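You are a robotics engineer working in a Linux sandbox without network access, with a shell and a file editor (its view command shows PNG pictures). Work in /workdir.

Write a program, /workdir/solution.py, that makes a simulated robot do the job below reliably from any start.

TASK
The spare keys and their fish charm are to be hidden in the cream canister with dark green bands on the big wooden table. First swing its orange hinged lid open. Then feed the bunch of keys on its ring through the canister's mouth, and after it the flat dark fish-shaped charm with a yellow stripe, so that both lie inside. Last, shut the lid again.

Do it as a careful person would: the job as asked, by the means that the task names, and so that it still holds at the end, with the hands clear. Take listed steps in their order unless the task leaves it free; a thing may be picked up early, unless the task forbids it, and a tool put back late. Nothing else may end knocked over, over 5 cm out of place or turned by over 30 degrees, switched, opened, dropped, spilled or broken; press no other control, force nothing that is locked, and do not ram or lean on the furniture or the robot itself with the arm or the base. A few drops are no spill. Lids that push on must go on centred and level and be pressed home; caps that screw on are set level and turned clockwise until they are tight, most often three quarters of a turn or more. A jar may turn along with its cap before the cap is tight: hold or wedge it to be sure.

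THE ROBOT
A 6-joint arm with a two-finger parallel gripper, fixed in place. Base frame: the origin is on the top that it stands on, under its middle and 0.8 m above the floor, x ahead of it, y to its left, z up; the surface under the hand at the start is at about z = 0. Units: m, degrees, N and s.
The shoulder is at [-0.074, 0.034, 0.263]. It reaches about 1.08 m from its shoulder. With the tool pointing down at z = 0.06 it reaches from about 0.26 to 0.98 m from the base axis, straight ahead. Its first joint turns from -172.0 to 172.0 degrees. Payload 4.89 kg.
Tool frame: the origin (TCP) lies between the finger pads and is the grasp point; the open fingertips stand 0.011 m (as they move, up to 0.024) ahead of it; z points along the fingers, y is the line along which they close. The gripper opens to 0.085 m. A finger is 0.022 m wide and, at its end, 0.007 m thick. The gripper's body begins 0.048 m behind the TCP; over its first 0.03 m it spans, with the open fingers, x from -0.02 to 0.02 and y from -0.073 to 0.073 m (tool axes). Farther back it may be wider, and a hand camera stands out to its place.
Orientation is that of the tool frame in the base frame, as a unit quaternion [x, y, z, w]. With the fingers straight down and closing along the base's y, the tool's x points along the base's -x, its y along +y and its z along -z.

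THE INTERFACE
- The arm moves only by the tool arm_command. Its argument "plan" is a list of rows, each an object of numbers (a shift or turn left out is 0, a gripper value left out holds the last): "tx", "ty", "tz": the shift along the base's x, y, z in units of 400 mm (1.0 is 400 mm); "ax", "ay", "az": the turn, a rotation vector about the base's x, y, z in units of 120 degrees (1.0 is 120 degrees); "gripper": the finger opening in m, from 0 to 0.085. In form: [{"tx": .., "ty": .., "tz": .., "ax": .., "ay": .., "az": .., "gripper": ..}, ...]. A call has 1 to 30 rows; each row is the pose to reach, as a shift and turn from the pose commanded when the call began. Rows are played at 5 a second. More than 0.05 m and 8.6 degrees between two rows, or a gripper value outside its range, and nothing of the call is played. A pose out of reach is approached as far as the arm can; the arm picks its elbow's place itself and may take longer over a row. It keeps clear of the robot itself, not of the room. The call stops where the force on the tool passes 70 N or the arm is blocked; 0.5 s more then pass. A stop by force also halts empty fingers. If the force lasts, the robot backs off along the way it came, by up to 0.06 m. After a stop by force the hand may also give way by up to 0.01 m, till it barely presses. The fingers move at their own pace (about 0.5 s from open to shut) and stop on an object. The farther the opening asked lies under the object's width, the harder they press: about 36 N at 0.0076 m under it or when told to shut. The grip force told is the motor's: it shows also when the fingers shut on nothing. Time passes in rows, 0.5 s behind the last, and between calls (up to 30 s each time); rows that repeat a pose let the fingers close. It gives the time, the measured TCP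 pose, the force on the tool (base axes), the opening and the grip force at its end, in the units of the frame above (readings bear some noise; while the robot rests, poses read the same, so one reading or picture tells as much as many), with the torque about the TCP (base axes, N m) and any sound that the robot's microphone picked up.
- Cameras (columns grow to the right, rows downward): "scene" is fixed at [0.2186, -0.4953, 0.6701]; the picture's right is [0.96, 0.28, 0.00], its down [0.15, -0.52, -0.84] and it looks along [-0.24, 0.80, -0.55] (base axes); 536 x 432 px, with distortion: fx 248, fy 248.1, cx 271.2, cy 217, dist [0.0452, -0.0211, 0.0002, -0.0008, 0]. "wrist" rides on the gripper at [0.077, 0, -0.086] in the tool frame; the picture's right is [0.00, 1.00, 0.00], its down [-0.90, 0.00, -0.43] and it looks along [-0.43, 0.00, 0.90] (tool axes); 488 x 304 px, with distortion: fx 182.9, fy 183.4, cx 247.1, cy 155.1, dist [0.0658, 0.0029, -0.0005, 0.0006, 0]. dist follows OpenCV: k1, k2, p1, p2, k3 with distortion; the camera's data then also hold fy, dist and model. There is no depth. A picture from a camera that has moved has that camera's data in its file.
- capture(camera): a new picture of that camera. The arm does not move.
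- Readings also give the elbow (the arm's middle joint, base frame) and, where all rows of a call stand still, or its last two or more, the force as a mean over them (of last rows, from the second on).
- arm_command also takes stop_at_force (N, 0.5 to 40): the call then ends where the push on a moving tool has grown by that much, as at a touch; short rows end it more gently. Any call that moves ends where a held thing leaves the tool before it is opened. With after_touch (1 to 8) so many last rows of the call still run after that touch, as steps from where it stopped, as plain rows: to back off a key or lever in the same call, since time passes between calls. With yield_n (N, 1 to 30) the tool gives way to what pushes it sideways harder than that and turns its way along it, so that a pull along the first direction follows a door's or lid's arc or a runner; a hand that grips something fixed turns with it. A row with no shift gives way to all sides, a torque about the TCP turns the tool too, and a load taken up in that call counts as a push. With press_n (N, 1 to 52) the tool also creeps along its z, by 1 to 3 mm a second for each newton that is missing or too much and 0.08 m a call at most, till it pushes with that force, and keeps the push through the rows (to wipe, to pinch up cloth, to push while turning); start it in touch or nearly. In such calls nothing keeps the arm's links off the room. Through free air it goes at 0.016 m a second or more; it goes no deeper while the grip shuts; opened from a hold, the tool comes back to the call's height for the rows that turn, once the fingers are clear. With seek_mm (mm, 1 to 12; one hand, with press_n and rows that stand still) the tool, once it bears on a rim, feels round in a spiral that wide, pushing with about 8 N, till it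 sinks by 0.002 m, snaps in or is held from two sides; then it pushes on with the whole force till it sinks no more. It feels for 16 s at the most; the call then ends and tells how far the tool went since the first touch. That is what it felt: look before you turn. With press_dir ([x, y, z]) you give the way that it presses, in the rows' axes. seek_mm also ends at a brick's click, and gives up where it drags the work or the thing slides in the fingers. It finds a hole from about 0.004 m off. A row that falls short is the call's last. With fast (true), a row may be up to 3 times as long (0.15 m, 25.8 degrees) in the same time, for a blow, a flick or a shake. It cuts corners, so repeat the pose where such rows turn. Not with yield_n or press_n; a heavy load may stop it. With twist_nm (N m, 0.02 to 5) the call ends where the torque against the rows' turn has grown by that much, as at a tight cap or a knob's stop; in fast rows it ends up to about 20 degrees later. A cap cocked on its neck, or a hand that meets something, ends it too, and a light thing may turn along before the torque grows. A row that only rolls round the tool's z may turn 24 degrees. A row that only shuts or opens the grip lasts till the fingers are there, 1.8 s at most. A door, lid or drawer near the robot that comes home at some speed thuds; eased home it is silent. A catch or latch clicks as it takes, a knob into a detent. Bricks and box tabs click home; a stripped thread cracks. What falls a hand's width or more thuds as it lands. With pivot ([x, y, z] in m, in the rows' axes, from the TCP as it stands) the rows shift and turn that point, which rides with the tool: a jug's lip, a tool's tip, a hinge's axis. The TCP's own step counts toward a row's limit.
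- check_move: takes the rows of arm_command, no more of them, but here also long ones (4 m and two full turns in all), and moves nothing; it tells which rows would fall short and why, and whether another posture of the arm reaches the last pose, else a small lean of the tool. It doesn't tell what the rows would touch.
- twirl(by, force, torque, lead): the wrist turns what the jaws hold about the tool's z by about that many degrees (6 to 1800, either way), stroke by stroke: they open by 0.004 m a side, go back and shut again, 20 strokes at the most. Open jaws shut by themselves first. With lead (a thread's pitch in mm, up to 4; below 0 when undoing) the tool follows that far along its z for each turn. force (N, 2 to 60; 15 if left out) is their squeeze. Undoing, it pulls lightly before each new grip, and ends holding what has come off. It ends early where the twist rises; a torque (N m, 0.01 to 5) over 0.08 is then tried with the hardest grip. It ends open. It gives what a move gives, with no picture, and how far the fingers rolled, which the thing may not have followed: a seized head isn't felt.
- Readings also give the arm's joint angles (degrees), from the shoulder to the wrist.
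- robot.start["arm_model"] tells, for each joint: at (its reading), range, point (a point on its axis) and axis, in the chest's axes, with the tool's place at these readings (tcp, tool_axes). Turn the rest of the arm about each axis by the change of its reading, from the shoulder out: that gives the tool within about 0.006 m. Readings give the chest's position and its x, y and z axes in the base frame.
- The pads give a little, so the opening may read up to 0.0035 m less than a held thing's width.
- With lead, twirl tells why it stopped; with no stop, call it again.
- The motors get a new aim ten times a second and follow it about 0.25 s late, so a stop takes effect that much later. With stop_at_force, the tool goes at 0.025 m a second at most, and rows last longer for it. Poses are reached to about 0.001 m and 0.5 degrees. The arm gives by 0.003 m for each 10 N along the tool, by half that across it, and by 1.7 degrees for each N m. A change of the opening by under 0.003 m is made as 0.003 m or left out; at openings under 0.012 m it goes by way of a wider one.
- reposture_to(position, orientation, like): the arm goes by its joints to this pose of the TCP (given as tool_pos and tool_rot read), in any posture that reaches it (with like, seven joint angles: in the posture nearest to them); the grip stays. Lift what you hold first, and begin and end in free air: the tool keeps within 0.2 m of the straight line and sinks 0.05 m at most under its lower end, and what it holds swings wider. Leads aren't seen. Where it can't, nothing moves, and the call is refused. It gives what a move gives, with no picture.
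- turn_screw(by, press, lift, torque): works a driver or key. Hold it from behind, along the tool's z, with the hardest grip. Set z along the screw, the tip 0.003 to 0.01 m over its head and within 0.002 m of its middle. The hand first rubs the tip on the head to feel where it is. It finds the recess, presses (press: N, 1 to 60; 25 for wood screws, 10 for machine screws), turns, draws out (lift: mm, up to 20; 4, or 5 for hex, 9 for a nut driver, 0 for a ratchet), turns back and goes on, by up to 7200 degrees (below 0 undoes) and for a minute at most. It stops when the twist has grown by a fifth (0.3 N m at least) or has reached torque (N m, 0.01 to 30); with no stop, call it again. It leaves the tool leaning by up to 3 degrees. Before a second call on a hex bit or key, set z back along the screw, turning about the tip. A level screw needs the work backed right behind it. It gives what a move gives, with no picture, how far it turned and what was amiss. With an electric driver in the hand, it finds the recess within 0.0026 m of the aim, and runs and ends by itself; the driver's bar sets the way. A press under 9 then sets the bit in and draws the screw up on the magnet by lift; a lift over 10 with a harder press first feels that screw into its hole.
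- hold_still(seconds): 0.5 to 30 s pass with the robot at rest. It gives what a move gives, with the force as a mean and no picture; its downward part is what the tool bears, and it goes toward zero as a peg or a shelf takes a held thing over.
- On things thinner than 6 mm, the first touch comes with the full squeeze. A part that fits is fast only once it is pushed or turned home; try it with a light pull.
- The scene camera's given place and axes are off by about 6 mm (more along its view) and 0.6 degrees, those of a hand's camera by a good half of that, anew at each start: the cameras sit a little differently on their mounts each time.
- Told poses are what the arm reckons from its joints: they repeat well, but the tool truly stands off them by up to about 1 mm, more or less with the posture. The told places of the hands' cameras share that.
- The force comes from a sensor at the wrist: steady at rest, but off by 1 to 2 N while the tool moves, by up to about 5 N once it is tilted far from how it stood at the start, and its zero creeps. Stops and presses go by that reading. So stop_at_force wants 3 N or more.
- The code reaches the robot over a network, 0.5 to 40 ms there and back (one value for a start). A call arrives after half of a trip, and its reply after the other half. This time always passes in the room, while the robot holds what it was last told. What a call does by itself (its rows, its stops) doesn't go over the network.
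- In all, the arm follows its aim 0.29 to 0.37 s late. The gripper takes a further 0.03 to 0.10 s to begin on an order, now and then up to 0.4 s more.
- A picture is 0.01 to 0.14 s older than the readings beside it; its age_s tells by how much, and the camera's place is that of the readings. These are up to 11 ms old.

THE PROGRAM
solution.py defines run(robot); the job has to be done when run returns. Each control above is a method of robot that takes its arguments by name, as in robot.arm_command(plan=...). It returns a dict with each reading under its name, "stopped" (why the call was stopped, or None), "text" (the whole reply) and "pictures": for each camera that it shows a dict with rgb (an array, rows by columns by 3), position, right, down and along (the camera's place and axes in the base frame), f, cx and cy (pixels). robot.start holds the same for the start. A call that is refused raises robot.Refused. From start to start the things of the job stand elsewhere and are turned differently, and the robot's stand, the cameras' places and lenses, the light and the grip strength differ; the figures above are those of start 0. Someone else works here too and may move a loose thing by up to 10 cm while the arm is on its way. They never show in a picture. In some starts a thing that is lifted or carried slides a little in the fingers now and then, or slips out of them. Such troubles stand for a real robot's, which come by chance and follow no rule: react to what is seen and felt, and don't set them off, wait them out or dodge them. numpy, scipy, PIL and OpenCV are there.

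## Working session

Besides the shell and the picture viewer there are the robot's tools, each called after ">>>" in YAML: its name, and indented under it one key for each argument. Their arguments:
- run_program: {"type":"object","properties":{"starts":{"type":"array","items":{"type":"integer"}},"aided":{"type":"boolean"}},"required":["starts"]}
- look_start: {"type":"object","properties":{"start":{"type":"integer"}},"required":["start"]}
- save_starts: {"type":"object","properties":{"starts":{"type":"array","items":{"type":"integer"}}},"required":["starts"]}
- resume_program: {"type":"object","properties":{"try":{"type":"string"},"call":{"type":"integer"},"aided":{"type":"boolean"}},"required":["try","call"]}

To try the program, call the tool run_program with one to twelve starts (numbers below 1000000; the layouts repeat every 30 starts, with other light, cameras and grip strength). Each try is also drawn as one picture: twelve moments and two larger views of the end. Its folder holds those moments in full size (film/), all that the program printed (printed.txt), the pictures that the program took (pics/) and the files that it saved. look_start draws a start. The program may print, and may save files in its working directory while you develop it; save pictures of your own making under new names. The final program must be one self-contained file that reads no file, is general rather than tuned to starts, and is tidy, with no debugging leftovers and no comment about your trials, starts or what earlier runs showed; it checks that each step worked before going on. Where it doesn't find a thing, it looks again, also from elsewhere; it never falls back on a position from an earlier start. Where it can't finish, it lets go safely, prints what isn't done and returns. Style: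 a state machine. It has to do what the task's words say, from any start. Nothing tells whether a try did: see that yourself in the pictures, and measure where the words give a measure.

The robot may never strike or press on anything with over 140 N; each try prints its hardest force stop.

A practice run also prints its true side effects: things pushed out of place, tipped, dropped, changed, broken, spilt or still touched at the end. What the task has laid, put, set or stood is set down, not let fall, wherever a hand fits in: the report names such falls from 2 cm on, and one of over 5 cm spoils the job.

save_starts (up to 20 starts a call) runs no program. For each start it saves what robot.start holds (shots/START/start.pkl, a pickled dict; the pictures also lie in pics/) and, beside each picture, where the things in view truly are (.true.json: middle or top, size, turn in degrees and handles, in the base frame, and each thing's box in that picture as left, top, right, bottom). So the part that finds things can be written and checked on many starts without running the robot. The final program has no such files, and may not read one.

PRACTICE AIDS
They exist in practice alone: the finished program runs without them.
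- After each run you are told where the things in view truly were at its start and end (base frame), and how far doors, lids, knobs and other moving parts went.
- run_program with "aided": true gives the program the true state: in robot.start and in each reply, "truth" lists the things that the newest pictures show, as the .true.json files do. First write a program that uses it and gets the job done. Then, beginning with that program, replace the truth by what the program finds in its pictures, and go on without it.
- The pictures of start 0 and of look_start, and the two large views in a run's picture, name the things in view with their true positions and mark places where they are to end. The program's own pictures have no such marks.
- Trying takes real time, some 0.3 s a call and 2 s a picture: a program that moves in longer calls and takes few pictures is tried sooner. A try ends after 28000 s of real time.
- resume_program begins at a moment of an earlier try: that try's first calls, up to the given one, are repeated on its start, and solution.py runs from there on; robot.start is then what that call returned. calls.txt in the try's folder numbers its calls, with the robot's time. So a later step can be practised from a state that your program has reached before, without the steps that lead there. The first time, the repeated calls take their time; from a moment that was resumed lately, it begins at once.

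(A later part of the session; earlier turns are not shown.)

```bash
cd /workdir; cat src/40_picture.py src/45_cansight.py src/50_sight.py; cat dev/log.py; cat dev/brief.py; ls runs
```

```text
# ------------------------------------------------------------------------------------ pictures

ORANGE, CREAM = range(2)


def ramp(value, start, end):
    return np.clip((value - start) / (end - start), 0, 1)


def paints(rgb):
    """How much each pixel looks like the lid's orange and like the body's cream."""
    red, green, blue = np.moveaxis(rgb + 1, -1, 0)
    hue, saturation = (green - blue) / np.maximum(red - blue, 1), 1 - blue / red
    orange = ramp(np.abs(hue - 0.33), 0.19, 0.08) * ramp(saturation, 0.5, 0.68) * ramp(red, 30, 60)
    cream = ramp(saturation, 0.5, 0.38) * ramp(green / red, 0.72, 0.82) * ramp(green, 40, 80)
    return np.dstack([orange, cream]).astype(np.float32)


class Picture:
    """A camera's picture with its place; `tool` and `opening` are given for the hand's camera."""

    def __init__(self, shot, tool=None, opening=WIDE):
        self.shot, self.tool = shot, tool
        self.axes = np.array([shot["right"], shot["down"], shot["along"]], float)
        self.eye, self.mount_error = np.array(shot["position"], float), np.zeros(3)
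        self.rgb = np.asarray(shot["rgb"], np.float32)
        self.paints = paints(cv2.GaussianBlur(self.rgb, (0, 0), 0.6))
        self.clear = np.ones(self.rgb.shape[:2], np.uint8)
        if tool is not None:
            for finger in finger_sections(opening):
                for near, far in zip(finger[:4], finger[1:5]):
                    self.hide(apply(tool, np.concatenate([near, far])))
            self.clear[int(self.project(apply(tool, np.array([[0.02, 0.0, -0.04]])))[0, 1]):] = 0
            self.clear = cv2.erode(self.clear, np.ones((13, 13), np.uint8))

    def hide(self, points):
        """Leave out the part of the picture that a convex body with these corners covers."""
        cv2.fillConvexPoly(self.clear, cv2.convexHull(self.project(points).round().astype(np.int32)), 0)

    def correct(self, mount_error):
        """Allow for how far the hand's camera sits from its told place (tool axes)."""
        self.eye = np.array(self.shot["position"]) + self.tool[:3, :3] @ mount_error
        self.mount_error = mount_error.copy()
        return self

    def project(self, points):
        """Pixel positions; points behind the camera or far off its axis land outside the picture."""
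        x, y, depth = np.moveaxis((points - self.eye) @ self.axes.T, -1, 0)
        depth = np.maximum(depth, 1e-6)
        x, y = x / depth, y / depth
        k1, k2, p1, p2, k3 = self.shot["dist"]
        square = x * x + y * y
        far_off = np.maximum(1, np.sqrt(square) / 2)
        x, y, square = x / far_off, y / far_off, square / far_off ** 2
        gain = 1 + square * (k1 + square * (k2 + square * k3))
        column = self.shot["cx"] + self.shot["f"] * (x * gain + 2 * p1 * x * y + p2 * (square + 2 * x * x))
        row = self.shot["cy"] + self.shot["fy"] * (y * gain + 2 * p2 * x * y + p1 * (square + 2 * y * y))
        return np.stack([column, row], -1).astype(np.float32)

    def sample(self, points, image=None):
        """The picture's values at a two-dimensional array of points, and which of them it shows."""
        pixels = self.project(points)
        values = cv2.remap(self.rgb if image is None else image, pixels, None, cv2.INTER_LINEAR,
                           borderMode=cv2.BORDER_REPLICATE)
        return values, cv2.remap(self.clear, pixels, None, cv2.INTER_NEAREST) > 0


def level_grid(middle, radius, spacing, yaw=0.0):
    """A square of points round `middle`; columns run along `yaw` and rows to the left of it."""
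    steps = np.arange(-round(radius / spacing), round(radius / spacing) + 1) * spacing
    return middle + steps[None, :, None] * heading(yaw) + steps[:, None, None] * heading(yaw + np.pi / 2)


# ------------------------------------------------------------------------- seeing the canister

def lid_outline():
    """Points round the lid and its tab, and the outward directions there, in the lid's frame."""
    around = heading(np.linspace(15, 345, 44) * DEG)
    points, normals = [[HINGE_BACK, 0, 0] + LID_RADIUS * around], [around]
    for side in (-1, 1):
        points.append([(x, side * TAB_WIDTH / 2, 0) for x in TAB_END - np.linspace(0.002, 0.011, 5)])
        normals.append([(0, side, 0)] * 5)
    points.append([(TAB_END, y, 0) for y in np.linspace(-0.008, 0.008, 6)])
    normals.append([(1, 0, 0)] * 6)
    return np.concatenate(points), np.concatenate(normals)


LID_POINTS, LID_NORMALS = lid_outline()


def outline(can, eye):
    """The canister's outline as seen from `eye`: points, outward directions, and the paint inside."""
    lid = can.lid_frame()
    eye_at_lid = (eye - lid[:3, 3]) @ lid[:3, :3]
    edge_shows = ((eye_at_lid - LID_POINTS) * LID_NORMALS).sum(-1) > 0
    lid_points = apply(lid, LID_POINTS + np.outer(edge_shows != (eye_at_lid[2] > 0), LID_THICKNESS * UP))
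    lid_normals = LID_NORMALS @ lid[:3, :3].T

    around = circle(1.0, count=48)
    offset = (eye - can.foot) * [1, 1, 0]
    wall_shows = around @ offset > BODY_RADIUS
    points = can.foot + BODY_RADIUS * around + np.outer(~wall_shows, RIM_HEIGHT * UP)
    normals, tangents = around, np.cross(UP, around)
    if np.linalg.norm(offset) > 1.3 * BODY_RADIUS:
        grazing = np.arccos(BODY_RADIUS / np.linalg.norm(offset))
        sides = heading(np.arctan2(offset[1], offset[0]) + np.repeat([-grazing, grazing], 12))
        heights = np.outer(np.tile(np.linspace(0.01, 0.12, 12), 2), UP)
        points = np.concatenate([points, can.foot + BODY_RADIUS * sides + heights])
        normals, tangents = np.concatenate([normals, sides]), np.concatenate([tangents, np.tile(UP, (24, 1))])
    at_lid = (points - lid[:3, 3]) @ lid[:3, :3]
    part = at_lid[:, 2] / (at_lid[:, 2] - eye_at_lid[2])
    crossing = at_lid + part[:, None] * (eye_at_lid - at_lid)
    free = (part < -0.02) | (part > 1) | (np.hypot(crossing[:, 0] - HINGE_BACK, crossing[:, 1]) > LID_RADIUS + 0.002)

    points, normals = np.concatenate([lid_points, points[free]]), np.concatenate([lid_normals, normals[free]])
    across = unit(np.cross(np.concatenate([np.cross(lid[:3, 2], lid_normals), tangents[free]]), eye - points))
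    outward = across * np.sign((across * normals).sum(-1, keepdims=True))
    return points, outward, np.where(np.arange(len(points)) < len(lid_points), ORANGE, CREAM)


def paint_match(picture, can, gap, shifts=np.zeros((1, 3))):
    """For each shift of the canister and each paint: at how many points of its outline the paint
    shows `gap` inside and not `gap` outside, and how many points are in the picture."""
    points, outward, paint = outline(can, picture.eye)
    points = points + shifts[:, None]
    inner, inner_shown = picture.sample(points - gap * outward, picture.paints)
    outer, outer_shown = picture.sample(points + gap * outward, picture.paints)
    counted = (inner_shown & outer_shown)[..., None] * np.eye(2)[paint]
    return (counted * (inner - outer)).sum(1), counted.sum(1)


def search(picture, can, radius, gap):
    """(score, canister) for the best shift of `can` within `radius`."""
    shifts = level_grid(np.zeros(3), radius, gap).reshape(-1, 3)
    matched, count = paint_match(picture, can, gap, shifts)
    scores = matched.sum(-1) / (count.sum(-1) + 30)
    x, y, _ = can.foot + shifts[scores.argmax()]
    return scores.max(), replace(can, x=x, y=y)


def spot_canister(picture):
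    """Look all over the arm's reach for an orange disc on top of a cream body; None if there is none."""
    spots = level_grid(np.zeros(3), 1.12, 0.008)
    score = np.zeros(spots.shape[:2])
    for point, outward in zip(circle(LID_RADIUS, LID_TOP, 8), circle(0.009, count=8)):
        inner, shown = picture.sample(spots + point - outward, picture.paints)
        score += shown * (inner - picture.sample(spots + point + outward, picture.paints)[0])[..., ORANGE]
    reach = np.linalg.norm(spots, axis=-1)
    peaks = (score == cv2.dilate(score, np.ones((7, 7)))) & (reach > 0.3) & (reach < 1.12)
    best = 0.1, None
    for x, y, _ in spots[peaks][np.argsort(-score[peaks])[:40]]:
        can = search(picture, Canister(x, y), 0.018, 0.0045)[1]
        matched, count = paint_match(picture, can, 0.0045)
        likeness = np.maximum(matched[0] / (count[0] + 8), 0).prod()
        if likeness > best[0]:
            best = likeness, can
    return best[1]


def edges(picture, can, reach):
    """Where the picture's colour edges lie, within `reach` pixels of the canister's outline.

    Gives how each outline point moves outward with (x, y, yaw, lid angle, the camera's place on the
    hand), how far outward its edge lies, both in pixels, and how clear that edge is.
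    """
    points, outward, paint = outline(can, picture.eye)
    pixel = np.linalg.norm(points - picture.eye, axis=-1, keepdims=True) / picture.shot["f"]
    steps = np.arange(-reach - 2, reach + 2.1, 0.2)
    profiles = points[:, None] + (pixel * steps)[..., None] * outward[:, None]
    rgb, shown = picture.sample(profiles)
    painted = picture.sample(profiles, picture.paints)[0][np.arange(len(points)), :, paint]
    strength = np.linalg.norm(rgb[:, 15:-5] - rgb[:, 5:-15], axis=-1) * (0.35 + painted[:, :-20]) * (1.2 - painted[:, 20:])
    offsets = steps[10:-10][(strength / (1 + (steps[10:-10] / reach) ** 2)).argmax(-1)]
    lid, of_lid = can.lid_frame(), (paint == ORANGE)[:, None]
    motions = [*np.eye(3)[:2], of_lid * np.cross(UP, points - can.foot),
               of_lid * np.cross(points - lid[:3, 3], lid[:3, 1]), *-picture.tool[:3, :3].T]
    slopes = np.column_stack([(motion * outward).sum(-1) for motion in motions]) / pixel
    keep = shown.all(-1)
    return slopes[keep], offsets[keep], ramp(strength.max(-1), 8, 50)[keep]


def snap(pictures, can, turns=(0, 0), mount_slack=0.0):
    """Fit the canister to the pictures' edges: (canister, the camera's mount error, whether it fits well).

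    `turns` says by how many degrees its yaw and its lid's angle may well be off.
    """
    slack = np.r_[0.01, 0.01, np.multiply(turns, DEG), [mount_slack] * 3] + 1e-6
    start = np.r_[can.x, can.y, can.yaw, can.angle, pictures[0].mount_error]
    values = start.copy()
    for reach in (9, 6, 4, 3, 2, 2):
        found = [edges(picture.correct(values[4:]), Canister(*values[:4]), reach) for picture in pictures]
        slopes, offsets, clearness = map(np.concatenate, zip(*found))
        step = np.zeros(7)
        for scale in (reach, reach / 2, reach / 4):
            weighted = slopes.T * clearness / (1 + ((offsets - slopes @ step) / scale) ** 2) ** 2
            step = np.linalg.solve(weighted @ slopes + np.diag(slack ** -2.0),
                                   weighted @ offsets + (start - values) / slack ** 2)
        values += step
    fitting = (clearness * (np.abs(offsets - slopes @ step) < 1)).sum()
    return Canister(*values[:3], max(values[3], 0.0)), values[4:], fitting > max(0.55 * len(offsets), 30)


def best_turn(pictures, can, name, choices, gap):
    """The canister with that choice for its yaw or its lid's angle which the paints bear out best."""
    return max((replace(can, **{name: choice}) for choice in choices),
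               key=lambda trial: sum(paint_match(picture, trial, gap)[0].sum() for picture in pictures))


def measure_shut_canister(pictures, guess):
    """(canister, the camera's mount error) from two pictures taken with the hand turned about, or None."""
    first, second = [search(picture, guess, 0.11, 0.005)[1] for picture in pictures]
    can = replace(first, x=(first.x + second.x) / 2, y=(first.y + second.y) / 2)
    can = snap(pictures, can, mount_slack=0.004)[0]
    can = best_turn(pictures, can, "yaw", np.arange(-180, 180, 3) * DEG, 0.002)
    can, mount_error, fits = snap(pictures, can, (5, 0), 0.004)
    return (can, mount_error) if fits and np.linalg.norm(mount_error[:2]) < 0.009 else None


def follow_canister(picture, can):
    """The canister, with its lid as it was, wherever this picture shows it nearby; else None."""
    seen, _, fits = snap([picture], search(picture, can, 0.11, 0.006)[1], (1, 1))
    return seen if fits else None


def canister_is_missing(picture, can):
    matched, count = paint_match(picture, can, 0.006)
    return count.sum() > 35 and matched.sum() < 0.2 * count.sum()


def survey_canister(picture, can):
    """The canister's place, turn and lid angle from a picture that shows all of it; else None."""
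    angles = np.arange(0, 121, 2) * DEG
    seen = max((search(picture, replace(can, angle=angle), 0.13, 0.007) for angle in (can.angle, *angles[::9])),
               key=lambda item: item[0])[1]
    for gap in (0.005, 0.003):
        seen = best_turn([picture], seen, "angle", angles, gap)
        seen = best_turn([picture], seen, "yaw", seen.yaw + np.arange(-40, 41, 2) * DEG, gap)
        seen, _, fits = snap([picture], seen, (4, 4))
    return seen if fits else None


# ----------------------------------------------------------------- seeing the keys and the fish

PATTERN_RADIUS = 0.042


def tints(rgb):
    """How grey, dark, blue and yellow each pixel is; the table's wood is none of these."""
    red, green, blue = np.moveaxis(rgb + 4, -1, 0)
    return np.dstack([ramp(blue / red, 0.55, 0.8), 0.7 * ramp(np.maximum(red, blue), 125, 85),
                      1.5 * ramp(blue / red, 1.05, 1.4) * ramp(green / red, 0.85, 1.0),
                      1.5 * ramp(green / red, 0.8, 0.88) * ramp(blue / green, 0.62, 0.48)]).astype(np.float32)


@lru_cache(maxsize=None)
def face_tints(shape, face):
    """The tints of a face on bare wood, at two pixels a millimetre."""
    half = round(2000 * PATTERN_RADIUS)
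    rgb = np.full((2 * half + 1, 2 * half + 1, 3), WOOD, np.float32)
    for colour, corners in shape.faces[face]:
        cv2.fillPoly(rgb, [np.int32(16 * (2 * corners + half))], colour, shift=4)
    return tints(rgb)


def pattern(shape, face, yaw, spacing):
    """The tints of a turned face on a level grid of this spacing."""
    fine = cv2.GaussianBlur(face_tints(shape, face), (0, 0), 1200 * spacing)
    grid = level_grid(np.zeros(3), PATTERN_RADIUS, spacing, -yaw)[..., :2]
    return cv2.remap(fine, np.float32(2000 * (grid + PATTERN_RADIUS)), None, cv2.INTER_LINEAR)


def top_view(picture, can, middle, radius, spacing):
    """The tints on a level grid round `middle`; blank where the fingers or the canister hide them."""
    grid = level_grid(middle, radius, spacing)
    rgb, shown = picture.sample(grid)
    for points in (can.foot + np.concatenate([circle(BODY_RADIUS, z, 16) for z in (0, RIM_HEIGHT)]),
                   apply(can.lid_frame(), LID_POINTS)):
        points = points[points[:, 2] < picture.eye[2] - 0.005]
        if len(points):
            beyond = picture.eye + (points - picture.eye) * (picture.eye[2] - middle[2]) / (picture.eye[2] - points[:, 2:])
            hidden = np.zeros(shown.shape, np.uint8)
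            cv2.fillConvexPoly(hidden, cv2.convexHull(np.int32((beyond - grid[0, 0])[:, :2] / spacing)), 1)
            shown &= hidden == 0
    return grid, cv2.GaussianBlur(tints(rgb) * shown[..., None], (0, 0), 0.5)


def best_match(shape, view, faces, yaws, spacing):
    """(likeness, thing) for the place, face and turn that match a top view best."""
    grid, seen = view
    best = (0.0, None)
    for face, yaw in itertools.product(faces, yaws):
        wanted = pattern(shape, face, yaw, spacing)
        wanted -= wanted.mean((0, 1))
        size = len(wanted)
        mean, square = [cv2.blur(image, (size, size))[size // 2:-(size // 2), size // 2:-(size // 2)] for image in (seen, seen ** 2)]
        spread = np.sqrt(np.maximum(square - mean ** 2, 0).sum(-1) + 0.01) * size
        likeness = cv2.matchTemplate(seen, wanted, cv2.TM_CCORR) / (spread * np.linalg.norm(wanted))
        _, top, _, (column, row) = cv2.minMaxLoc(likeness)
        if top > best[0]:
            x, y, _ = grid[row + size // 2, column + size // 2]
            best = top, Lying(shape, x, y, yaw, face)
    return best


def find(shape, picture, can, around, radius, faces, least):
    """The thing, if the picture shows it on the table near `around` with at least this likeness."""
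    level = (shape.height - 0.002) * UP
    view = top_view(picture, can, around * [1, 1, 0] + level, radius + PATTERN_RADIUS, 0.003)
    likeness, thing = best_match(shape, view, faces, np.arange(0, 360, 15) * DEG, 0.003)
    for spacing, step in ((0.0015, 4), (0.0006, 1)):
        if likeness < 0.6 * least:
            return None
        view = top_view(picture, can, [thing.x, thing.y, 0] + level, PATTERN_RADIUS + 4 * spacing, spacing)
        likeness, thing = best_match(shape, view, [thing.face], thing.yaw + np.arange(-3, 4) * step * DEG, spacing)
    if likeness < least:
        return None
    marked = mark_shift(thing, picture, np.eye(4), 0.015) is not None
    return thing if marked or likeness > 0.78 else None


def mark_shift(thing, picture, motion, radius):
    """How far the thing's coloured mark lies from where it would be after `motion`; None if it does not show."""
    wanted = pattern(thing.shape, thing.face, thing.yaw, 0.001)[..., thing.shape.mark]
    if not wanted.any():
        return None
    expected = np.average(level_grid(thing.pose[:3, 3], PATTERN_RADIUS, 0.001).reshape(-1, 3), 0, wanted.ravel())
    grid = level_grid(expected, radius, 0.001)
    rgb, shown = picture.sample(apply(motion, grid))
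    seen = tints(rgb)[..., thing.shape.mark] * shown
    if seen.sum() < 0.15 * wanted.sum():
        return None
    return np.average(grid.reshape(-1, 3), 0, seen.ravel() ** 2) - expected


def canister_floor(picture, can):
    """The colours on the canister's floor, in its own frame, and where the floor shows."""
    grid = level_grid(can.foot + 0.008 * UP, 0.045, 0.0015, can.yaw)
    rgb, shown = picture.sample(grid)
    return rgb, shown & (np.linalg.norm(grid - can.foot, axis=-1) < 0.04)


def has_arrived(shape, floor, earlier_floor):
    """Whether the floor shows the thing's mark, or at least details that it did not show before."""
    def details(rgb, shown):
        level = np.log(rgb[..., 1] + 10)
        return (cv2.GaussianBlur(level, (0, 0), 1) - cv2.GaussianBlur(level, (0, 0), 3)) * shown

    rgb, shown = floor
    brightened = rgb * 150 / np.percentile(rgb, 90)
    mark = (tints(brightened)[..., shape.mark] * shown).sum()
    now = details(*floor)
    before = np.zeros_like(now) if earlier_floor is None else details(*earlier_floor)
    change = np.sqrt(cv2.matchTemplate(np.pad(before, 3), now, cv2.TM_SQDIFF).min() / shown.sum())
    return mark > 50 or change > 0.085


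def bare_table(picture, can, radius):
    """Spots round the canister where the picture shows nothing but wood within `radius`."""
    grid = level_grid(can.foot, 0.42, 0.003)
    rgb, shown = picture.sample(grid)
    red, green, blue = np.moveaxis(rgb + 1, -1, 0)
    wood = shown & (green / red > 0.62) & (green / red < 0.92) & (blue / green > 0.45) & (blue / green < 0.8)
    if not wood.any():
        return []
    level = np.log(green)
    wood &= green > 0.7 * np.median(green[wood])
    wood &= np.abs(cv2.GaussianBlur(level, (0, 0), 1.0) - cv2.GaussianBlur(level, (0, 0), 4)) < 0.08
    wood &= np.linalg.norm(grid - picture.eye, axis=-1) < 0.45
    room = cv2.distanceTransform(np.pad(wood, 1).astype(np.uint8), cv2.DIST_L2, 3)[1:-1, 1:-1] * 0.003
    return grid[::7, ::7][room[::7, ::7] > radius]




# ================= DEV: logging
import pickle, time as _time
np.set_printoptions(precision=4, suppress=True, linewidth=200)
_out = open("log.txt", "w", buffering=1)
_print = print
def print(*a):
    _print(*a, file=_out)
    if not str(a[0]).startswith(("  ", "==")): _print(*a)
_LOG = {"pics": [], "state": None, "truth": {}, "n": 0}
def _truth_of(reply):
    T = {}
    for t in reply.get("truth") or []:
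        T.setdefault(t["name"], t)
    return T
_photo = Arm.photograph
def _photograph(self):
    reply = self.robot.capture(camera="wrist"); _LOG["n"] += 1
    p = Picture(reply["pictures"]["wrist"], self.pose, self.opening)
    p.truth = _truth_of(reply); _LOG["truth"].update(p.truth)
    _LOG["pics"].append(dict(n=_LOG["n"], shot={k: (np.array(v) if k == "rgb" else v) for k, v in p.shot.items()}, target=_LOG.get("target"), held=_LOG.get("held"), can=_LOG["job"].can and tuple(map(float, (_LOG["job"].can.x, _LOG["job"].can.y, _LOG["job"].can.yaw, _LOG["job"].can.angle))), mount=_LOG["job"].mount_error, state=_LOG["state"], tool=self.pose, opening=self.opening, truth=reply.get("truth"), known=dict(_LOG["truth"])))
    with open("log.pkl", "ab") as f: pickle.dump(_LOG["pics"].pop(), f)
    print("   pic", _LOG["n"], "eye", p.eye, " ".join("%s %s %s/%s" % (k[-4:], t["centre"], t.get("yaw", t.get("now")), t.get("tilt")) for k, t in sorted(p.truth.items()) if k in ("tea canister", "tea canister lid", "bunch of keys", "fish magnet")))
    return p
Arm.photograph = _photograph
def _command(self, rows, **options):
    before = self.aim
    try:
        reply = self.note(self.robot.arm_command(plan=rows, **options)); _LOG["n"] += 1
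    except self.robot.Refused as refusal:
        print("REFUSED", refusal)
        raise Setback(f"a move was refused: {refusal}") from None
    aim = before[:3, 3] + 0.4 * np.array([rows[-1].get(k, 0) for k in ("tx", "ty", "tz")])
    snd = [l for l in reply["text"].split("\n") if "sound" in l or "heard" in l]
    print("   %3d t%.1f rows %d" % (_LOG["n"], reply["t"], len(rows)), options or "", "p", self.pose[:3, 3], "err", np.round(1000 * (self.pose[:3, 3] - aim), 1), "F", reply["contact_force"], "op", reply["opening"], (reply["stopped"] or "")[:50], snd or "")
    if not reply["stopped"] and np.linalg.norm(self.pose[:3, 3] - aim) > 0.004: print("   SHORT", reply["text"][:330].replace("\n", " "), reply["joint angles"])
    for k, t in _truth_of(reply).items():
        if k in ("tea canister", "bunch of keys", "fish magnet"):
            old = _LOG.setdefault("live", {}).get(k); _LOG["live"][k] = t
            if old and t["foot_top_z"][0] < 0.002 and old["foot_top_z"][0] < 0.002 and np.linalg.norm(np.subtract(t["centre"], old["centre"])) > 0.004:
                print("MOVED call", _LOG["n"], "t %.0f" % reply["t"], _LOG["state"], k, old["centre"][:2], old["yaw"], "->", t["centre"][:2], t["yaw"], "tool", before[:3, 3].round(2), self.pose[:3, 3].round(2))
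    return reply["stopped"]
Arm.command = _command
def _wrap(name):
    f = getattr(Job, name)
    def g(self):
        _LOG["job"] = self; _LOG["state"] = name; _LOG["target"] = self.target.name if self.target else None; _LOG["held"] = self.held.thing.shape.name if self.held else None
        print("==", name, self.target.name if self.target else "", self.can and "can %.4f %.4f yaw %.1f lid %.1f" % (self.can.x, self.can.y, self.can.yaw / DEG, self.can.angle / DEG), "cpu %.1f" % _time.process_time())
        return f(self)
    setattr(Job, name, g)
for _s in State:
    if hasattr(Job, _s.name.lower()): _wrap(_s.name.lower())
_init = Job.__init__
def _init2(self, robot):
    _init(self, robot)
    for p in self.start_pictures: p.truth = _truth_of(robot.start)
    _LOG["truth"].update(_truth_of(robot.start))
Job.__init__ = _init2

def _spy(name, show):
    f = globals()[name]
    def g(*a, **k):
        r = f(*a, **k); print("     ", name, show(r)); return r
    globals()[name] = g
_c = lambda c: c and "%.4f %.4f yaw %.1f lid %.1f" % (c.x, c.y, c.yaw / DEG, c.angle / DEG)
for _n in ("spot_canister", "follow_canister", "survey_canister"): _spy(_n, _c)
_spy("measure_shut_canister", lambda r: r and (_c(r[0]), r[1] * 1000))
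_spy("find", lambda t: t and "%s %.4f %.4f yaw %.1f face %d" % (t.shape.name, t.x, t.y, t.yaw / DEG, t.face))
_spy("mark_shift", lambda r: None if r is None else np.round(1000 * r, 1))
_pinch = Job.pinch
def _pinch2(self, thing, grasp):
    print("      grasp", grasp.grip.x, grasp.grip.y, round(grasp.grip.yaw / DEG), "tilt", round(grasp.tilt / DEG), "cost %.2f" % grasp.cost); _pinch(self, thing, grasp)
Job.pinch = _pinch2
import sys,re
for run in sys.argv[1:]:
    print('##',run); last=None
    for l in open(f'/workdir/runs/{run}/log.txt'):
        l=l.rstrip()
        if l.startswith('=='): print(l[:75])
        elif 'pic' in l[:7]:
            m=re.search(r'ster (\[.*?\] \S+)',l)
            if m and m.group(1)!=last: last=m.group(1); print('     pic',l.split()[1],'canister',last)
        elif not l.startswith('  '): print('!!',l[:100])
002_start1
004_start20
005_start20
006_start20
007_start20
008_start20
009_start20
010_start10
011_start20
012_start0
013_start0
014_start0
015_start0
016_start1
016_start16
016_start2
016_start20
016_start27
016_start5
017_start27
018_start10
018_start11
018_start12
018_start13
018_start14
018_start16
018_start3
018_start4
018_start6
018_start7
018_start8
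018_start9
019_start15
019_start17
019_start24
020_start15
020_start24
020_start27
```

```bash
cd /workdir; python3 dev/brief.py 020_start27 020_start15 | cut -c1-110; grep -n "SHORT" runs/0{18,19,20}*/log.txt | cut -c1-420 | head -20
```

```text
## 020_start27
== find_canister  None cpu 0.6
     pic 2 canister [0.114, 0.873, 0.065] -116.0/0
== measure_canister  can 0.1165 0.8650 yaw 0.0 lid 0.0 cpu 1.5
== find_thing keys can 0.1140 0.8734 yaw 153.5 lid 0.0 cpu 1.9
== find_thing fish can 0.1140 0.8734 yaw 153.5 lid 0.0 cpu 2.8
== pick fish can 0.1140 0.8734 yaw 153.5 lid 0.0 cpu 4.2
!! PICK: there is no room to take the fish
== lift_lid fish can 0.1140 0.8734 yaw 153.5 lid 0.0 cpu 6.4
== push_lid_open fish can 0.1138 0.8730 yaw 154.2 lid 60.0 cpu 6.7
     pic 23 canister [0.116, 0.872, 0.065] -116.0/0
== check_canister fish can 0.1138 0.8730 yaw 154.2 lid 105.0 cpu 7.3
== pick keys can 0.1149 0.8723 yaw 154.0 lid 103.2 cpu 8.0
== feed keys can 0.1149 0.8723 yaw 154.0 lid 103.2 cpu 9.5
== check_inside keys can 0.1161 0.8733 yaw 154.0 lid 103.2 cpu 10.3
== pick fish can 0.1161 0.8733 yaw 154.0 lid 103.2 cpu 10.8
!! PICK: the arm fell short of its aim
== pick fish can 0.1161 0.8733 yaw 154.0 lid 103.2 cpu 12.7
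     pic 66 canister [0.115, 0.873, 0.065] -115.0/0
!! PICK: the arm fell short of its aim
== pick fish can 0.1161 0.8733 yaw 154.0 lid 103.2 cpu 14.4
     pic 79 canister [0.116, 0.873, 0.065] -114.0/0
!! PICK: the arm fell short of its aim
== pick fish can 0.1161 0.8733 yaw 154.0 lid 103.2 cpu 16.4
     pic 90 canister [0.115, 0.875, 0.065] -114.0/0
!! PICK: the arm fell short of its aim
== pick fish can 0.1161 0.8733 yaw 154.0 lid 103.2 cpu 18.5
     pic 103 canister [0.114, 0.879, 0.065] -115.0/0
!! PICK: the arm fell short of its aim
== pick fish can 0.1161 0.8733 yaw 154.0 lid 103.2 cpu 20.5
     pic 114 canister [0.114, 0.88, 0.065] -115.0/0
!! PICK: the arm fell short of its aim
== pick fish can 0.1161 0.8733 yaw 154.0 lid 103.2 cpu 22.6
     pic 127 canister [0.114, 0.883, 0.065] -116.0/0
!! PICK: the arm fell short of its aim
== pick fish can 0.1161 0.8733 yaw 154.0 lid 103.2 cpu 25.0
     pic 138 canister [0.115, 0.885, 0.065] -116.0/0
!! PICK: the arm fell short of its aim
== pick fish can 0.1161 0.8733 yaw 154.0 lid 103.2 cpu 27.2
     pic 151 canister [0.115, 0.887, 0.065] -116.0/0
!! PICK: the arm fell short of its aim
== pick fish can 0.1161 0.8733 yaw 154.0 lid 103.2 cpu 29.6
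     pic 162 canister [0.116, 0.888, 0.065] -115.0/0
!! MOVED call 170 t 410 pick tea canister [0.116, 0.889] -116.0 -> [0.129, 0.912] -115.0 tool [0.05 1. 
!! PICK: the arm fell short of its aim
== pick fish can 0.1161 0.8733 yaw 154.0 lid 103.2 cpu 31.6
!! MOVED call 174 t 424 pick tea canister [0.129, 0.912] -115.0 -> [0.133, 0.908] -117.0 tool [0.07 0.9
     pic 175 canister [0.133, 0.908, 0.065] -117.0/0
     pic 178 canister [0.133, 0.907, 0.065] -118.0/0
!! MOVED call 183 t 441 pick fish magnet [0.05, 0.993] -90.0 -> [0.046, 0.99] -104.0 tool [0.05 1.   0.
== feed fish can 0.1161 0.8733 yaw 154.0 lid 103.2 cpu 33.0
!! FEED: the canister is not where it was
== check_canister fish can 0.1332 0.9076 yaw 153.5 lid 103.1 cpu 33.9
== feed fish can 0.1321 0.9079 yaw 152.3 lid 105.8 cpu 34.5
== check_inside fish can 0.1327 0.9076 yaw 152.3 lid 105.8 cpu 35.3
== shut_lid fish can 0.1327 0.9076 yaw 152.3 lid 105.8 cpu 35.6
== check_canister fish can 0.1327 0.9076 yaw 152.3 lid 6.0 cpu 36.3
## 020_start15
== find_canister  None cpu 0.4
     pic 3 canister [0.107, 0.686, 0.065] 111.0/0
== measure_canister  can 0.1120 0.6845 yaw 0.0 lid 0.0 cpu 1.3
== find_thing keys can 0.1076 0.6845 yaw 20.5 lid 0.0 cpu 1.7
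== find_thing fish can 0.1076 0.6845 yaw 20.5 lid 0.0 cpu 5.3
== lift_lid fish can 0.1076 0.6845 yaw 20.5 lid 0.0 cpu 7.5
!! MOVED call 15 t 38 lift_lid tea canister [0.107, 0.686] 111.0 -> [0.092, 0.741] 111.0 tool [0.2  0.7
!! LIFT_LID: the fingers missed the tab
== check_canister fish can 0.1084 0.6849 yaw 22.1 lid 0.0 cpu 7.6
     pic 20 canister [0.092, 0.741, 0.065] 111.0/0
== pick fish can 0.0927 0.7407 yaw -9.6 lid 0.0 cpu 9.7
== set_aside fish can 0.0927 0.7407 yaw -9.6 lid 0.0 cpu 11.9
== lift_lid fish can 0.0927 0.7407 yaw -9.6 lid 0.0 cpu 14.1
!! LIFT_LID: a finger met the lid
== check_canister fish can 0.0929 0.7402 yaw -8.0 lid 0.0 cpu 14.2
     pic 46 canister [0.092, 0.741, 0.065] 112.0/0
== lift_lid fish can 0.0929 0.7406 yaw 22.7 lid 0.0 cpu 15.4
== push_lid_open fish can 0.0927 0.7406 yaw 22.4 lid 60.0 cpu 15.5
== check_canister fish can 0.0927 0.7406 yaw 22.4 lid 105.0 cpu 16.0
== pick keys can 0.0936 0.7402 yaw 22.1 lid 105.0 cpu 16.6
== feed keys can 0.0936 0.7402 yaw 22.1 lid 105.0 cpu 18.0
== check_inside keys can 0.0926 0.7399 yaw 22.1 lid 105.0 cpu 18.5
== pick fish can 0.0926 0.7399 yaw 22.1 lid 105.0 cpu 19.5
== feed fish can 0.0926 0.7399 yaw 22.1 lid 105.0 cpu 22.0
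== check_inside fish can 0.0924 0.7393 yaw 22.1 lid 105.0 cpu 22.8
== shut_lid fish can 0.0924 0.7393 yaw 22.1 lid 105.0 cpu 23.0
== check_canister fish can 0.0924 0.7393 yaw 22.1 lid 6.0 cpu 23.6
runs/020_start27/log.txt:107:   SHORT t: 134.1 tool_pos: [0.0479, 0.9977, 0.0344] tool_rot: [-0.379, 0.875, 0.121, 0.274] contact_force: [-0.9, -0.4, 0.7] torque: [-0.02, -0.04, -0.07] opening: 0.0633 gripper_force: 0.1 joint angles: [88.2, 87.2, 0.0, 17.3, 132.1, 112.1, 35.9] elbow: [0.0659, 0.4239, 0.284] joints allow a turn about the tool's z of: [140.0, -210.0]  [88.2, 87.2, 0.0, 17.3, 132.1, 112.1, 35.9]
runs/020_start27/log.txt:109:   SHORT t: 138.6 tool_pos: [0.0496, 1.0012, 0.0336] tool_rot: [-0.376, 0.874, 0.128, 0.281] contact_force: [-0.7, -0.5, 0.6] torque: [-0.01, -0.04, -0.05] opening: 0.0633 gripper_force: 0.0 joint angles: [88.2, 88.3, 0.0, 15.9, 133.0, 112.4, 35.8] elbow: [0.0661, 0.4249, 0.2761] joints allow a turn about the tool's z of: [140.0, -210.0] [88.2, 88.3, 0.0, 15.9, 133.0, 112.4, 35.8]
runs/020_start27/log.txt:112:   SHORT t: 140.8 tool_pos: [0.0481, 0.9961, 0.0635] tool_rot: [-0.38, 0.875, 0.118, 0.276] contact_force: [-0.7, -0.4, 0.5] torque: [-0.01, -0.05, -0.06] opening: 0.0633 gripper_force: 0.0 joint angles: [88.3, 83.8, 0.0, 20.0, 131.3, 112.3, 35.8] elbow: [0.0661, 0.423, 0.309] joints allow a turn about the tool's z of: [140.0, -210.0] th [88.3, 83.8, 0.0, 20.0, 131.3, 112.3, 35.8]
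runs/020_start27/log.txt:131:   SHORT t: 164.2 tool_pos: [0.0476, 0.9948, 0.0353] tool_rot: [0.87, 0.387, 0.278, -0.124] contact_force: [-0.4, -0.1, 1.0] torque: [-0.07, 0.01, -0.05] opening: 0.0633 gripper_force: 0.0 joint angles: [88.2, 85.4, 0.0, 21.4, 135.2, 112.1, -145.3] elbow: [0.0658, 0.424, 0.297] joints allow a turn about the tool's z of: [320.0, -30.0] th [88.2, 85.4, 0.0, 21.4, 135.2, 112.1, -145.3]
runs/020_start27/log.txt:133:   SHORT t: 168.9 tool_pos: [0.046, 0.9977, 0.0313] tool_rot: [0.87, 0.389, 0.275, -0.13] contact_force: [-0.6, -0.1, 1.0] torque: [-0.08, -0.02, -0.06] opening: 0.0633 gripper_force: 0.0 joint angles: [88.2, 86.5, 0.0, 20.0, 135.3, 111.3, -145.6] elbow: [0.0669, 0.424, 0.2889] joints allow a turn about the tool's z of: [320.0, -30.0] th [88.2, 86.5, 0.0, 20.0, 135.3, 111.3, -145.6]
runs/020_start27/log.txt:136:   SHORT t: 171.1 tool_pos: [0.0458, 0.992, 0.0638] tool_rot: [0.871, 0.392, 0.271, -0.12] contact_force: [-0.9, -0.6, 0.8] torque: [-0.01, -0.05, -0.04] opening: 0.0633 gripper_force: 0.1 joint angles: [88.2, 81.8, 0.0, 24.1, 133.6, 111.3, -145.6] elbow: [0.0659, 0.421, 0.324] joints allow a turn about the tool's z of: [320.0, -30.0] th [88.2, 81.8, 0.0, 24.1, 133.6, 111.3, -145.6]
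runs/020_start27/log.txt:155:   SHORT t: 194.6 tool_pos: [0.0495, 0.9988, 0.0355] tool_rot: [-0.377, 0.875, 0.125, 0.276] contact_force: [-0.7, -0.5, 0.8] torque: [-0.03, -0.03, -0.04] opening: 0.0633 gripper_force: 0.1 joint angles: [88.1, 87.1, 0.0, 17.6, 132.9, 112.1, 35.9] elbow: [0.067, 0.424, 0.2848] joints allow a turn about the tool's z of: [140.0, -210.0] t [88.1, 87.1, 0.0, 17.6, 132.9, 112.1, 35.9]
runs/020_start27/log.txt:157:   SHORT t: 199.3 tool_pos: [0.0491, 1.0007, 0.0323] tool_rot: [-0.379, 0.873, 0.126, 0.281] contact_force: [-0.4, -0.5, 0.9] torque: [-0.03, 0.02, -0.02] opening: 0.0633 gripper_force: 0.1 joint angles: [88.2, 88.4, 0.0, 15.8, 132.9, 112.4, 35.5] elbow: [0.066, 0.4249, 0.2749] joints allow a turn about the tool's z of: [140.0, -210.0] t [88.2, 88.4, 0.0, 15.8, 132.9, 112.4, 35.5]
runs/020_start27/log.txt:160:   SHORT t: 201.5 tool_pos: [0.0473, 0.9954, 0.0621] tool_rot: [-0.383, 0.874, 0.117, 0.275] contact_force: [-0.9, 0.3, 0.6] torque: [-0.11, -0.06, -0.1] opening: 0.0633 gripper_force: 0.0 joint angles: [88.3, 83.7, 0.0, 20.3, 131.4, 112.3, 35.5] elbow: [0.0651, 0.4219, 0.3099] joints allow a turn about the tool's z of: [140.0, -210.0] t [88.3, 83.7, 0.0, 20.3, 131.4, 112.3, 35.5]
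runs/020_start27/log.txt:179:   SHORT t: 225.2 tool_pos: [0.0474, 0.995, 0.0352] tool_rot: [0.871, 0.386, 0.275, -0.129] contact_force: [-0.8, -0.2, 0.8] torque: [-0.06, -0.06, -0.06] opening: 0.0633 gripper_force: 0.1 joint angles: [88.1, 85.0, 0.0, 22.2, 136.1, 111.5, -145.2] elbow: [0.067, 0.4231, 0.3] joints allow a turn about the tool's z of: [320.0, -30.0] the [88.1, 85.0, 0.0, 22.2, 136.1, 111.5, -145.2]
runs/020_start27/log.txt:181:   SHORT t: 229.9 tool_pos: [0.0473, 0.9972, 0.0301] tool_rot: [0.87, 0.385, 0.281, -0.126] contact_force: [-0.5, -0.5, 0.9] torque: [-0.05, 0.02, -0.03] opening: 0.0633 gripper_force: 0.1 joint angles: [88.3, 86.9, 0.0, 19.2, 134.8, 112.2, -145.2] elbow: [0.0662, 0.424, 0.2859] joints allow a turn about the tool's z of: [320.0, -30.0] t [88.3, 86.9, 0.0, 19.2, 134.8, 112.2, -145.2]
runs/020_start27/log.txt:184:   SHORT t: 232.1 tool_pos: [0.046, 0.9923, 0.0635] tool_rot: [0.872, 0.389, 0.275, -0.116] contact_force: [-0.7, -0.4, 0.7] torque: [-0.03, -0.03, -0.04] opening: 0.0636 gripper_force: 0.1 joint angles: [88.3, 82.3, 0.0, 23.1, 133.0, 112.2, -145.3] elbow: [0.065, 0.4208, 0.32] joints allow a turn about the tool's z of: [320.0, -30.0] th [88.3, 82.3, 0.0, 23.1, 133.0, 112.2, -145.3]
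runs/020_start27/log.txt:204:   SHORT t: 260.1 tool_pos: [0.049, 1.0012, 0.0322] tool_rot: [-0.377, 0.874, 0.127, 0.28] contact_force: [-0.6, -0.2, 1.1] torque: [-0.08, 0.01, -0.04] opening: 0.0633 gripper_force: 0.0 joint angles: [88.2, 88.5, 0.0, 15.6, 132.7, 112.3, 35.7] elbow: [0.0659, 0.4249, 0.2738] joints allow a turn about the tool's z of: [140.0, -210.0] th [88.2, 88.5, 0.0, 15.6, 132.7, 112.3, 35.7]
runs/020_start27/log.txt:207:   SHORT t: 262.3 tool_pos: [0.0472, 0.9965, 0.0654] tool_rot: [-0.381, 0.875, 0.118, 0.275] contact_force: [-0.5, -0.2, 0.3] torque: [-0.03, -0.02, -0.04] opening: 0.0633 gripper_force: 0.1 joint angles: [88.3, 83.7, 0.0, 19.9, 131.1, 112.3, 35.8] elbow: [0.066, 0.422, 0.3099] joints allow a turn about the tool's z of: [140.0, -210.0] t [88.3, 83.7, 0.0, 19.9, 131.1, 112.3, 35.8]
runs/020_start27/log.txt:227:   SHORT t: 289.9 tool_pos: [0.0463, 0.9972, 0.0284] tool_rot: [0.871, 0.385, 0.276, -0.127] contact_force: [-1.0, -0.4, 0.8] torque: [-0.05, -0.04, -0.05] opening: 0.0633 gripper_force: 0.0 joint angles: [88.2, 86.9, 0.0, 19.2, 134.8, 111.7, -145.1] elbow: [0.066, 0.4239, 0.2861] joints allow a turn about the tool's z of: [320.0, -30.0] [88.2, 86.9, 0.0, 19.2, 134.8, 111.7, -145.1]
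runs/020_start27/log.txt:230:   SHORT t: 292.1 tool_pos: [0.0466, 0.9937, 0.0653] tool_rot: [0.873, 0.387, 0.272, -0.119] contact_force: [-0.6, -0.5, -0.1] torque: [0.04, -0.06, -0.02] opening: 0.0633 gripper_force: 0.0 joint angles: [88.2, 82.3, 0.0, 22.7, 132.8, 111.7, -145.1] elbow: [0.0661, 0.4211, 0.3199] joints allow a turn about the tool's z of: [320.0, -30.0 [88.2, 82.3, 0.0, 22.7, 132.8, 111.7, -145.1]
runs/020_start27/log.txt:250:   SHORT t: 319.7 tool_pos: [0.0487, 1.0001, 0.0298] tool_rot: [-0.381, 0.873, 0.124, 0.279] contact_force: [-0.6, -0.3, 0.7] torque: [-0.04, -0.01, -0.04] opening: 0.0633 gripper_force: 0.0 joint angles: [88.2, 88.5, 0.0, 15.8, 132.7, 112.2, 35.3] elbow: [0.0661, 0.4251, 0.2751] joints allow a turn about the tool's z of: [140.0, -210.0] [88.2, 88.5, 0.0, 15.8, 132.7, 112.2, 35.3]
runs/020_start27/log.txt:253:   SHORT t: 321.9 tool_pos: [0.0485, 0.9967, 0.0684] tool_rot: [-0.383, 0.874, 0.118, 0.276] contact_force: [-0.7, -0.2, 0.7] torque: [-0.04, -0.02, -0.05] opening: 0.0633 gripper_force: 0.0 joint angles: [88.2, 83.4, 0.0, 20.2, 131.2, 112.2, 35.3] elbow: [0.0659, 0.422, 0.312] joints allow a turn about the tool's z of: [140.0, -210.0] t [88.2, 83.4, 0.0, 20.2, 131.2, 112.2, 35.3]
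runs/020_start27/log.txt:273:   SHORT t: 349.2 tool_pos: [0.0458, 0.9964, 0.0264] tool_rot: [0.871, 0.385, 0.277, -0.129] contact_force: [-0.6, -0.3, 0.9] torque: [-0.06, 0.0, -0.04] opening: 0.0633 gripper_force: 0.2 joint angles: [88.2, 86.7, 0.0, 20.1, 135.6, 111.6, -145.0] elbow: [0.066, 0.424, 0.2877] joints allow a turn about the tool's z of: [320.0, -30.0] th [88.2, 86.7, 0.0, 20.1, 135.6, 111.6, -145.0]
runs/020_start27/log.txt:276:   SHORT t: 351.4 tool_pos: [0.0464, 0.994, 0.0678] tool_rot: [0.872, 0.387, 0.273, -0.124] contact_force: [-1.0, -0.2, 0.5] torque: [-0.04, -0.07, -0.07] opening: 0.0633 gripper_force: 0.1 joint angles: [88.2, 81.9, 0.0, 23.5, 133.5, 111.6, -145.0] elbow: [0.0659, 0.421, 0.323] joints allow a turn about the tool's z of: [320.0, -30.0] t [88.2, 81.9, 0.0, 23.5, 133.5, 111.6, -145.0]
```

```bash
cd /workdir; cat dev/data.py; cat dev/mont.py; sed -n 20,60p runs/020_start15/log.txt | cut -c1-200; ls runs/020_start15/pics | head -30
```

```text
import sys,glob,pickle,os,numpy as np,cv2
sys.path[:0]=['/tmp','/workdir/dev']
import t
from t import *
from mont import mont
np.set_printoptions(precision=4,suppress=True,linewidth=200)
NAMES={'keys':'bunch of keys','fish':'fish magnet'}
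def records(run):
    out=[]
    with open(f'/workdir/runs/{run}/log.pkl','rb') as f:
        while True:
            try: r=pickle.load(f)
            except EOFError: break
            r['run']=run; r['T']={}
            for x in r['truth'] or []: r['T'].setdefault(x['name'],x)
            out.append(r)
    return out
def runs(pattern='*'):
    return sorted(p.split('/')[-2] for p in glob.glob(f'/workdir/runs/{pattern}/log.pkl') if p.split('/')[-2][:3] not in ('012','014','015','017'))
def pic(r,err=None):
    p=Picture(r['shot'],r['tool'],r['opening'])
    return p if err is None else p.correct(err)
def true_can(r):
    T=r['known']
    if 'tea canister lid' not in T: return None
    l=T['tea canister lid']; ax=np.array(l['axis']); u=unit(np.array([-ax[1],ax[0]]))
    if 'tea canister' in T and ('tea canister' in r['T'] or 'tea canister lid' not in r['T']):
        c=T['tea canister']['centre']; yaw=np.radians(T['tea canister']['yaw']-90)
    else: c=np.array(l['pivot'][:2])+0.054*u; yaw=np.arctan2(u[1],u[0])
    return Canister(float(c[0]),float(c[1]),float(yaw),float(np.radians(max(l['now'],0))))
def bgr(x): return np.clip(x,0,255).astype(np.uint8)[:,:,::-1].copy()
import sys, cv2, numpy as np
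def mont(files,out,n=3,scale=1.0,crop=None):
    ims=[]
    for f in files:
        im=cv2.imread(f) if isinstance(f,str) else f
        if crop: im=im[crop[1]:crop[3],crop[0]:crop[2]]
        im=cv2.resize(im,None,fx=scale,fy=scale,interpolation=cv2.INTER_CUBIC)
        if isinstance(f,str): cv2.putText(im,f.split('/')[-1][:9],(3,14),0,0.5,(0,255,0),1)
        ims.append(im)
    H=max(i.shape[0] for i in ims); W=max(i.shape[1] for i in ims)
    ims=[cv2.copyMakeBorder(i,0,H-i.shape[0],0,W-i.shape[1],0) for i in ims]
    while len(ims)%n: ims.append(np.zeros_like(ims[0]))
    cv2.imwrite(out,np.vstack([np.hstack(ims[i:i+n]) for i in range(0,len(ims),n)]))
if __name__=='__main__':
    mont(sys.argv[4:],sys.argv[1],int(sys.argv[2]),float(sys.argv[3]))
   pic 10 eye [0.0863 0.3849 0.3211] keys [0.03, 0.402, 0.003] -7.0/0 gnet [0.05, 0.843, 0.003] -90.0/0 ster [0.107, 0.686, 0.065] 111.0/0  lid [0.108, 0.686, 0.134] -0.0/None
      follow_canister 0.1081 0.6897 yaw 20.4 lid 0.2
      mark_shift [ 1.9 -1.4 -0. ]
      find keys 0.0317 0.4010 yaw -4.0 face 0
== find_thing fish can 0.1076 0.6845 yaw 20.5 lid 0.0 cpu 5.3
      find None
      mark_shift [-0.3  0.8 -0. ]
      find fish 0.0506 0.8450 yaw 271.0 face 0
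== lift_lid fish can 0.1076 0.6845 yaw 20.5 lid 0.0 cpu 7.5
    11 t31.0 rows 14  p [0.1073 0.6056 0.1968] err [-0.2  1.  -0.1] F [-1.1, 0.1, 0.3] op 0.0402  
    12 t34.2 rows 13  p [0.2    0.7191 0.185 ] err [0.  0.1 0.2] F [-0.7, -0.2, 0.5] op 0.0402  
   pic 13 eye [0.1779 0.7104 0.2984] keys [0.03, 0.402, 0.003] -7.0/0 gnet [0.05, 0.843, 0.003] -90.0/0 ster [0.107, 0.686, 0.065] 111.0/0  lid [0.108, 0.686, 0.134] -0.0/None
      follow_canister 0.1083 0.6850 yaw 21.4 lid 0.0
    14 t35.1 rows 1  p [0.1995 0.7224 0.1851] err [-0.2  0.4  0.3] F [-0.1, -0.3, 0.5] op 0.0402  
    15 t37.5 rows 9 {'stop_at_force': 4.0} p [0.1788 0.7136 0.1461] err [-0.1  0.1  0.2] F [-0.7, 0.4, 0.8] op 0.0402  
MOVED call 15 t 38 lift_lid tea canister [0.107, 0.686] 111.0 -> [0.092, 0.741] 111.0 tool [0.2  0.72 0.18] [0.18 0.71 0.15]
    16 t38.8 rows 2  p [0.1787 0.7136 0.1461] err [-0.2  0.1  0.2] F [-0.7, 0.0, 0.8] op 0.0172  
    17 t40.0 rows 2  p [0.1787 0.7136 0.1461] err [-0.2  0.1  0.2] F [-0.8, 0.4, 0.8] op 0.0402  
    18 t41.2 rows 3  p [0.1993 0.7222 0.1851] err [-0.2  0.1 -0. ] F [-1.4, 0.0, -0.8] op 0.0402  
LIFT_LID: the fingers missed the tab
== check_canister fish can 0.1084 0.6849 yaw 22.1 lid 0.0 cpu 7.6
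    19 t43.3 rows 7  p [0.1551 0.7123 0.2085] err [0.  0.5 0.6] F [-0.4, 0.9, 0.1] op 0.0402  
   pic 20 eye [0.109  0.6853 0.3111] keys [0.03, 0.402, 0.003] -7.0/0 gnet [0.05, 0.843, 0.003] -90.0/0 ster [0.092, 0.741, 0.065] 111.0/0  lid [0.093, 0.742, 0.134] -0.0/None
      survey_canister 0.0927 0.7407 yaw -9.6 lid 0.0
== pick fish can 0.0927 0.7407 yaw -9.6 lid 0.0 cpu 9.7
    21 t48.8 rows 9  p [0.114  0.8624 0.1288] err [-0.3  0.3  0.5] F [0.0, 0.2, 0.4] op 0.0402  
   pic 22 eye [0.0505 0.8441 0.2238] keys [0.03, 0.402, 0.003] -7.0/0 gnet [0.05, 0.843, 0.003] -90.0/0 ster [0.092, 0.741, 0.065] 111.0/0  lid [0.093, 0.742, 0.134] -0.0/None
      follow_canister 0.0934 0.7402 yaw -9.6 lid 0.3
      mark_shift [ 0.2 -0.  -0. ]
      find fish 0.0506 0.8405 yaw 270.0 face 0
    23 t52.5 rows 11  p [0.0756 0.8539 0.1749] err [0.1 0.6 0.3] F [0.1, -0.1, 0.6] op 0.053  
    24 t55.3 rows 11  p [0.0502 0.847  0.0747] err [-0.1  0.2  0.5] F [-0.6, 0.2, 0.8] op 0.053  
   pic 25 eye [0.0316 0.9344 0.1461] keys [0.03, 0.402, 0.003] -7.0/0 gnet [0.05, 0.843, 0.003] -90.0/0 ster [0.092, 0.741, 0.065] 111.0/0  lid [0.093, 0.742, 0.134] -0.0/None
      follow_canister None
      mark_shift [-1.6 -1.4  0. ]
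      find fish 0.0515 0.8399 yaw 270.0 face 0
      grasp -0.005 0.0 192 tilt -10 cost 1.04
    26 t56.3 rows 1  p [0.0512 0.8463 0.058 ] err [-0.   0.1  0.7] F [-0.6, 0.5, 0.9] op 0.053  
    27 t58.4 rows 7 {'stop_at_force': 4.0} p [0.0515 0.8461 0.0315] err [ 0.3 -0.1  0.2] F [-0.9, -0.6, 0.8] op 0.053  
    28 t61.7 rows 14 {'stop_at_force': 4.0} p [0.0516 0.8463 0.0218] err [0.4 0.1 4.5] F [-0.5, 0.5, 1.3] op 0.053 stopped in row 14: the force on the tool changed b 
    29 t62.5 rows 1  p [0.0504 0.8466 0.0247] err [-0.8  0.4  0.3] F [-0.3, 0.3, 0.9] op 0.053  
000_scene.json
000_scene.png
000_wrist.json
000_wrist.png
004_wrist.json
004_wrist.png
007_wrist.json
007_wrist.png
011_wrist.json
011_wrist.png
014_wrist.json
014_wrist.png
018_wrist.json
018_wrist.png
027_wrist.json
027_wrist.png
030_wrist.json
030_wrist.png
034_wrist.json
034_wrist.png
053_wrist.json
053_wrist.png
060_wrist.json
060_wrist.png
063_wrist.json
063_wrist.png
074_wrist.json
074_wrist.png
077_wrist.json
077_wrist.png
```

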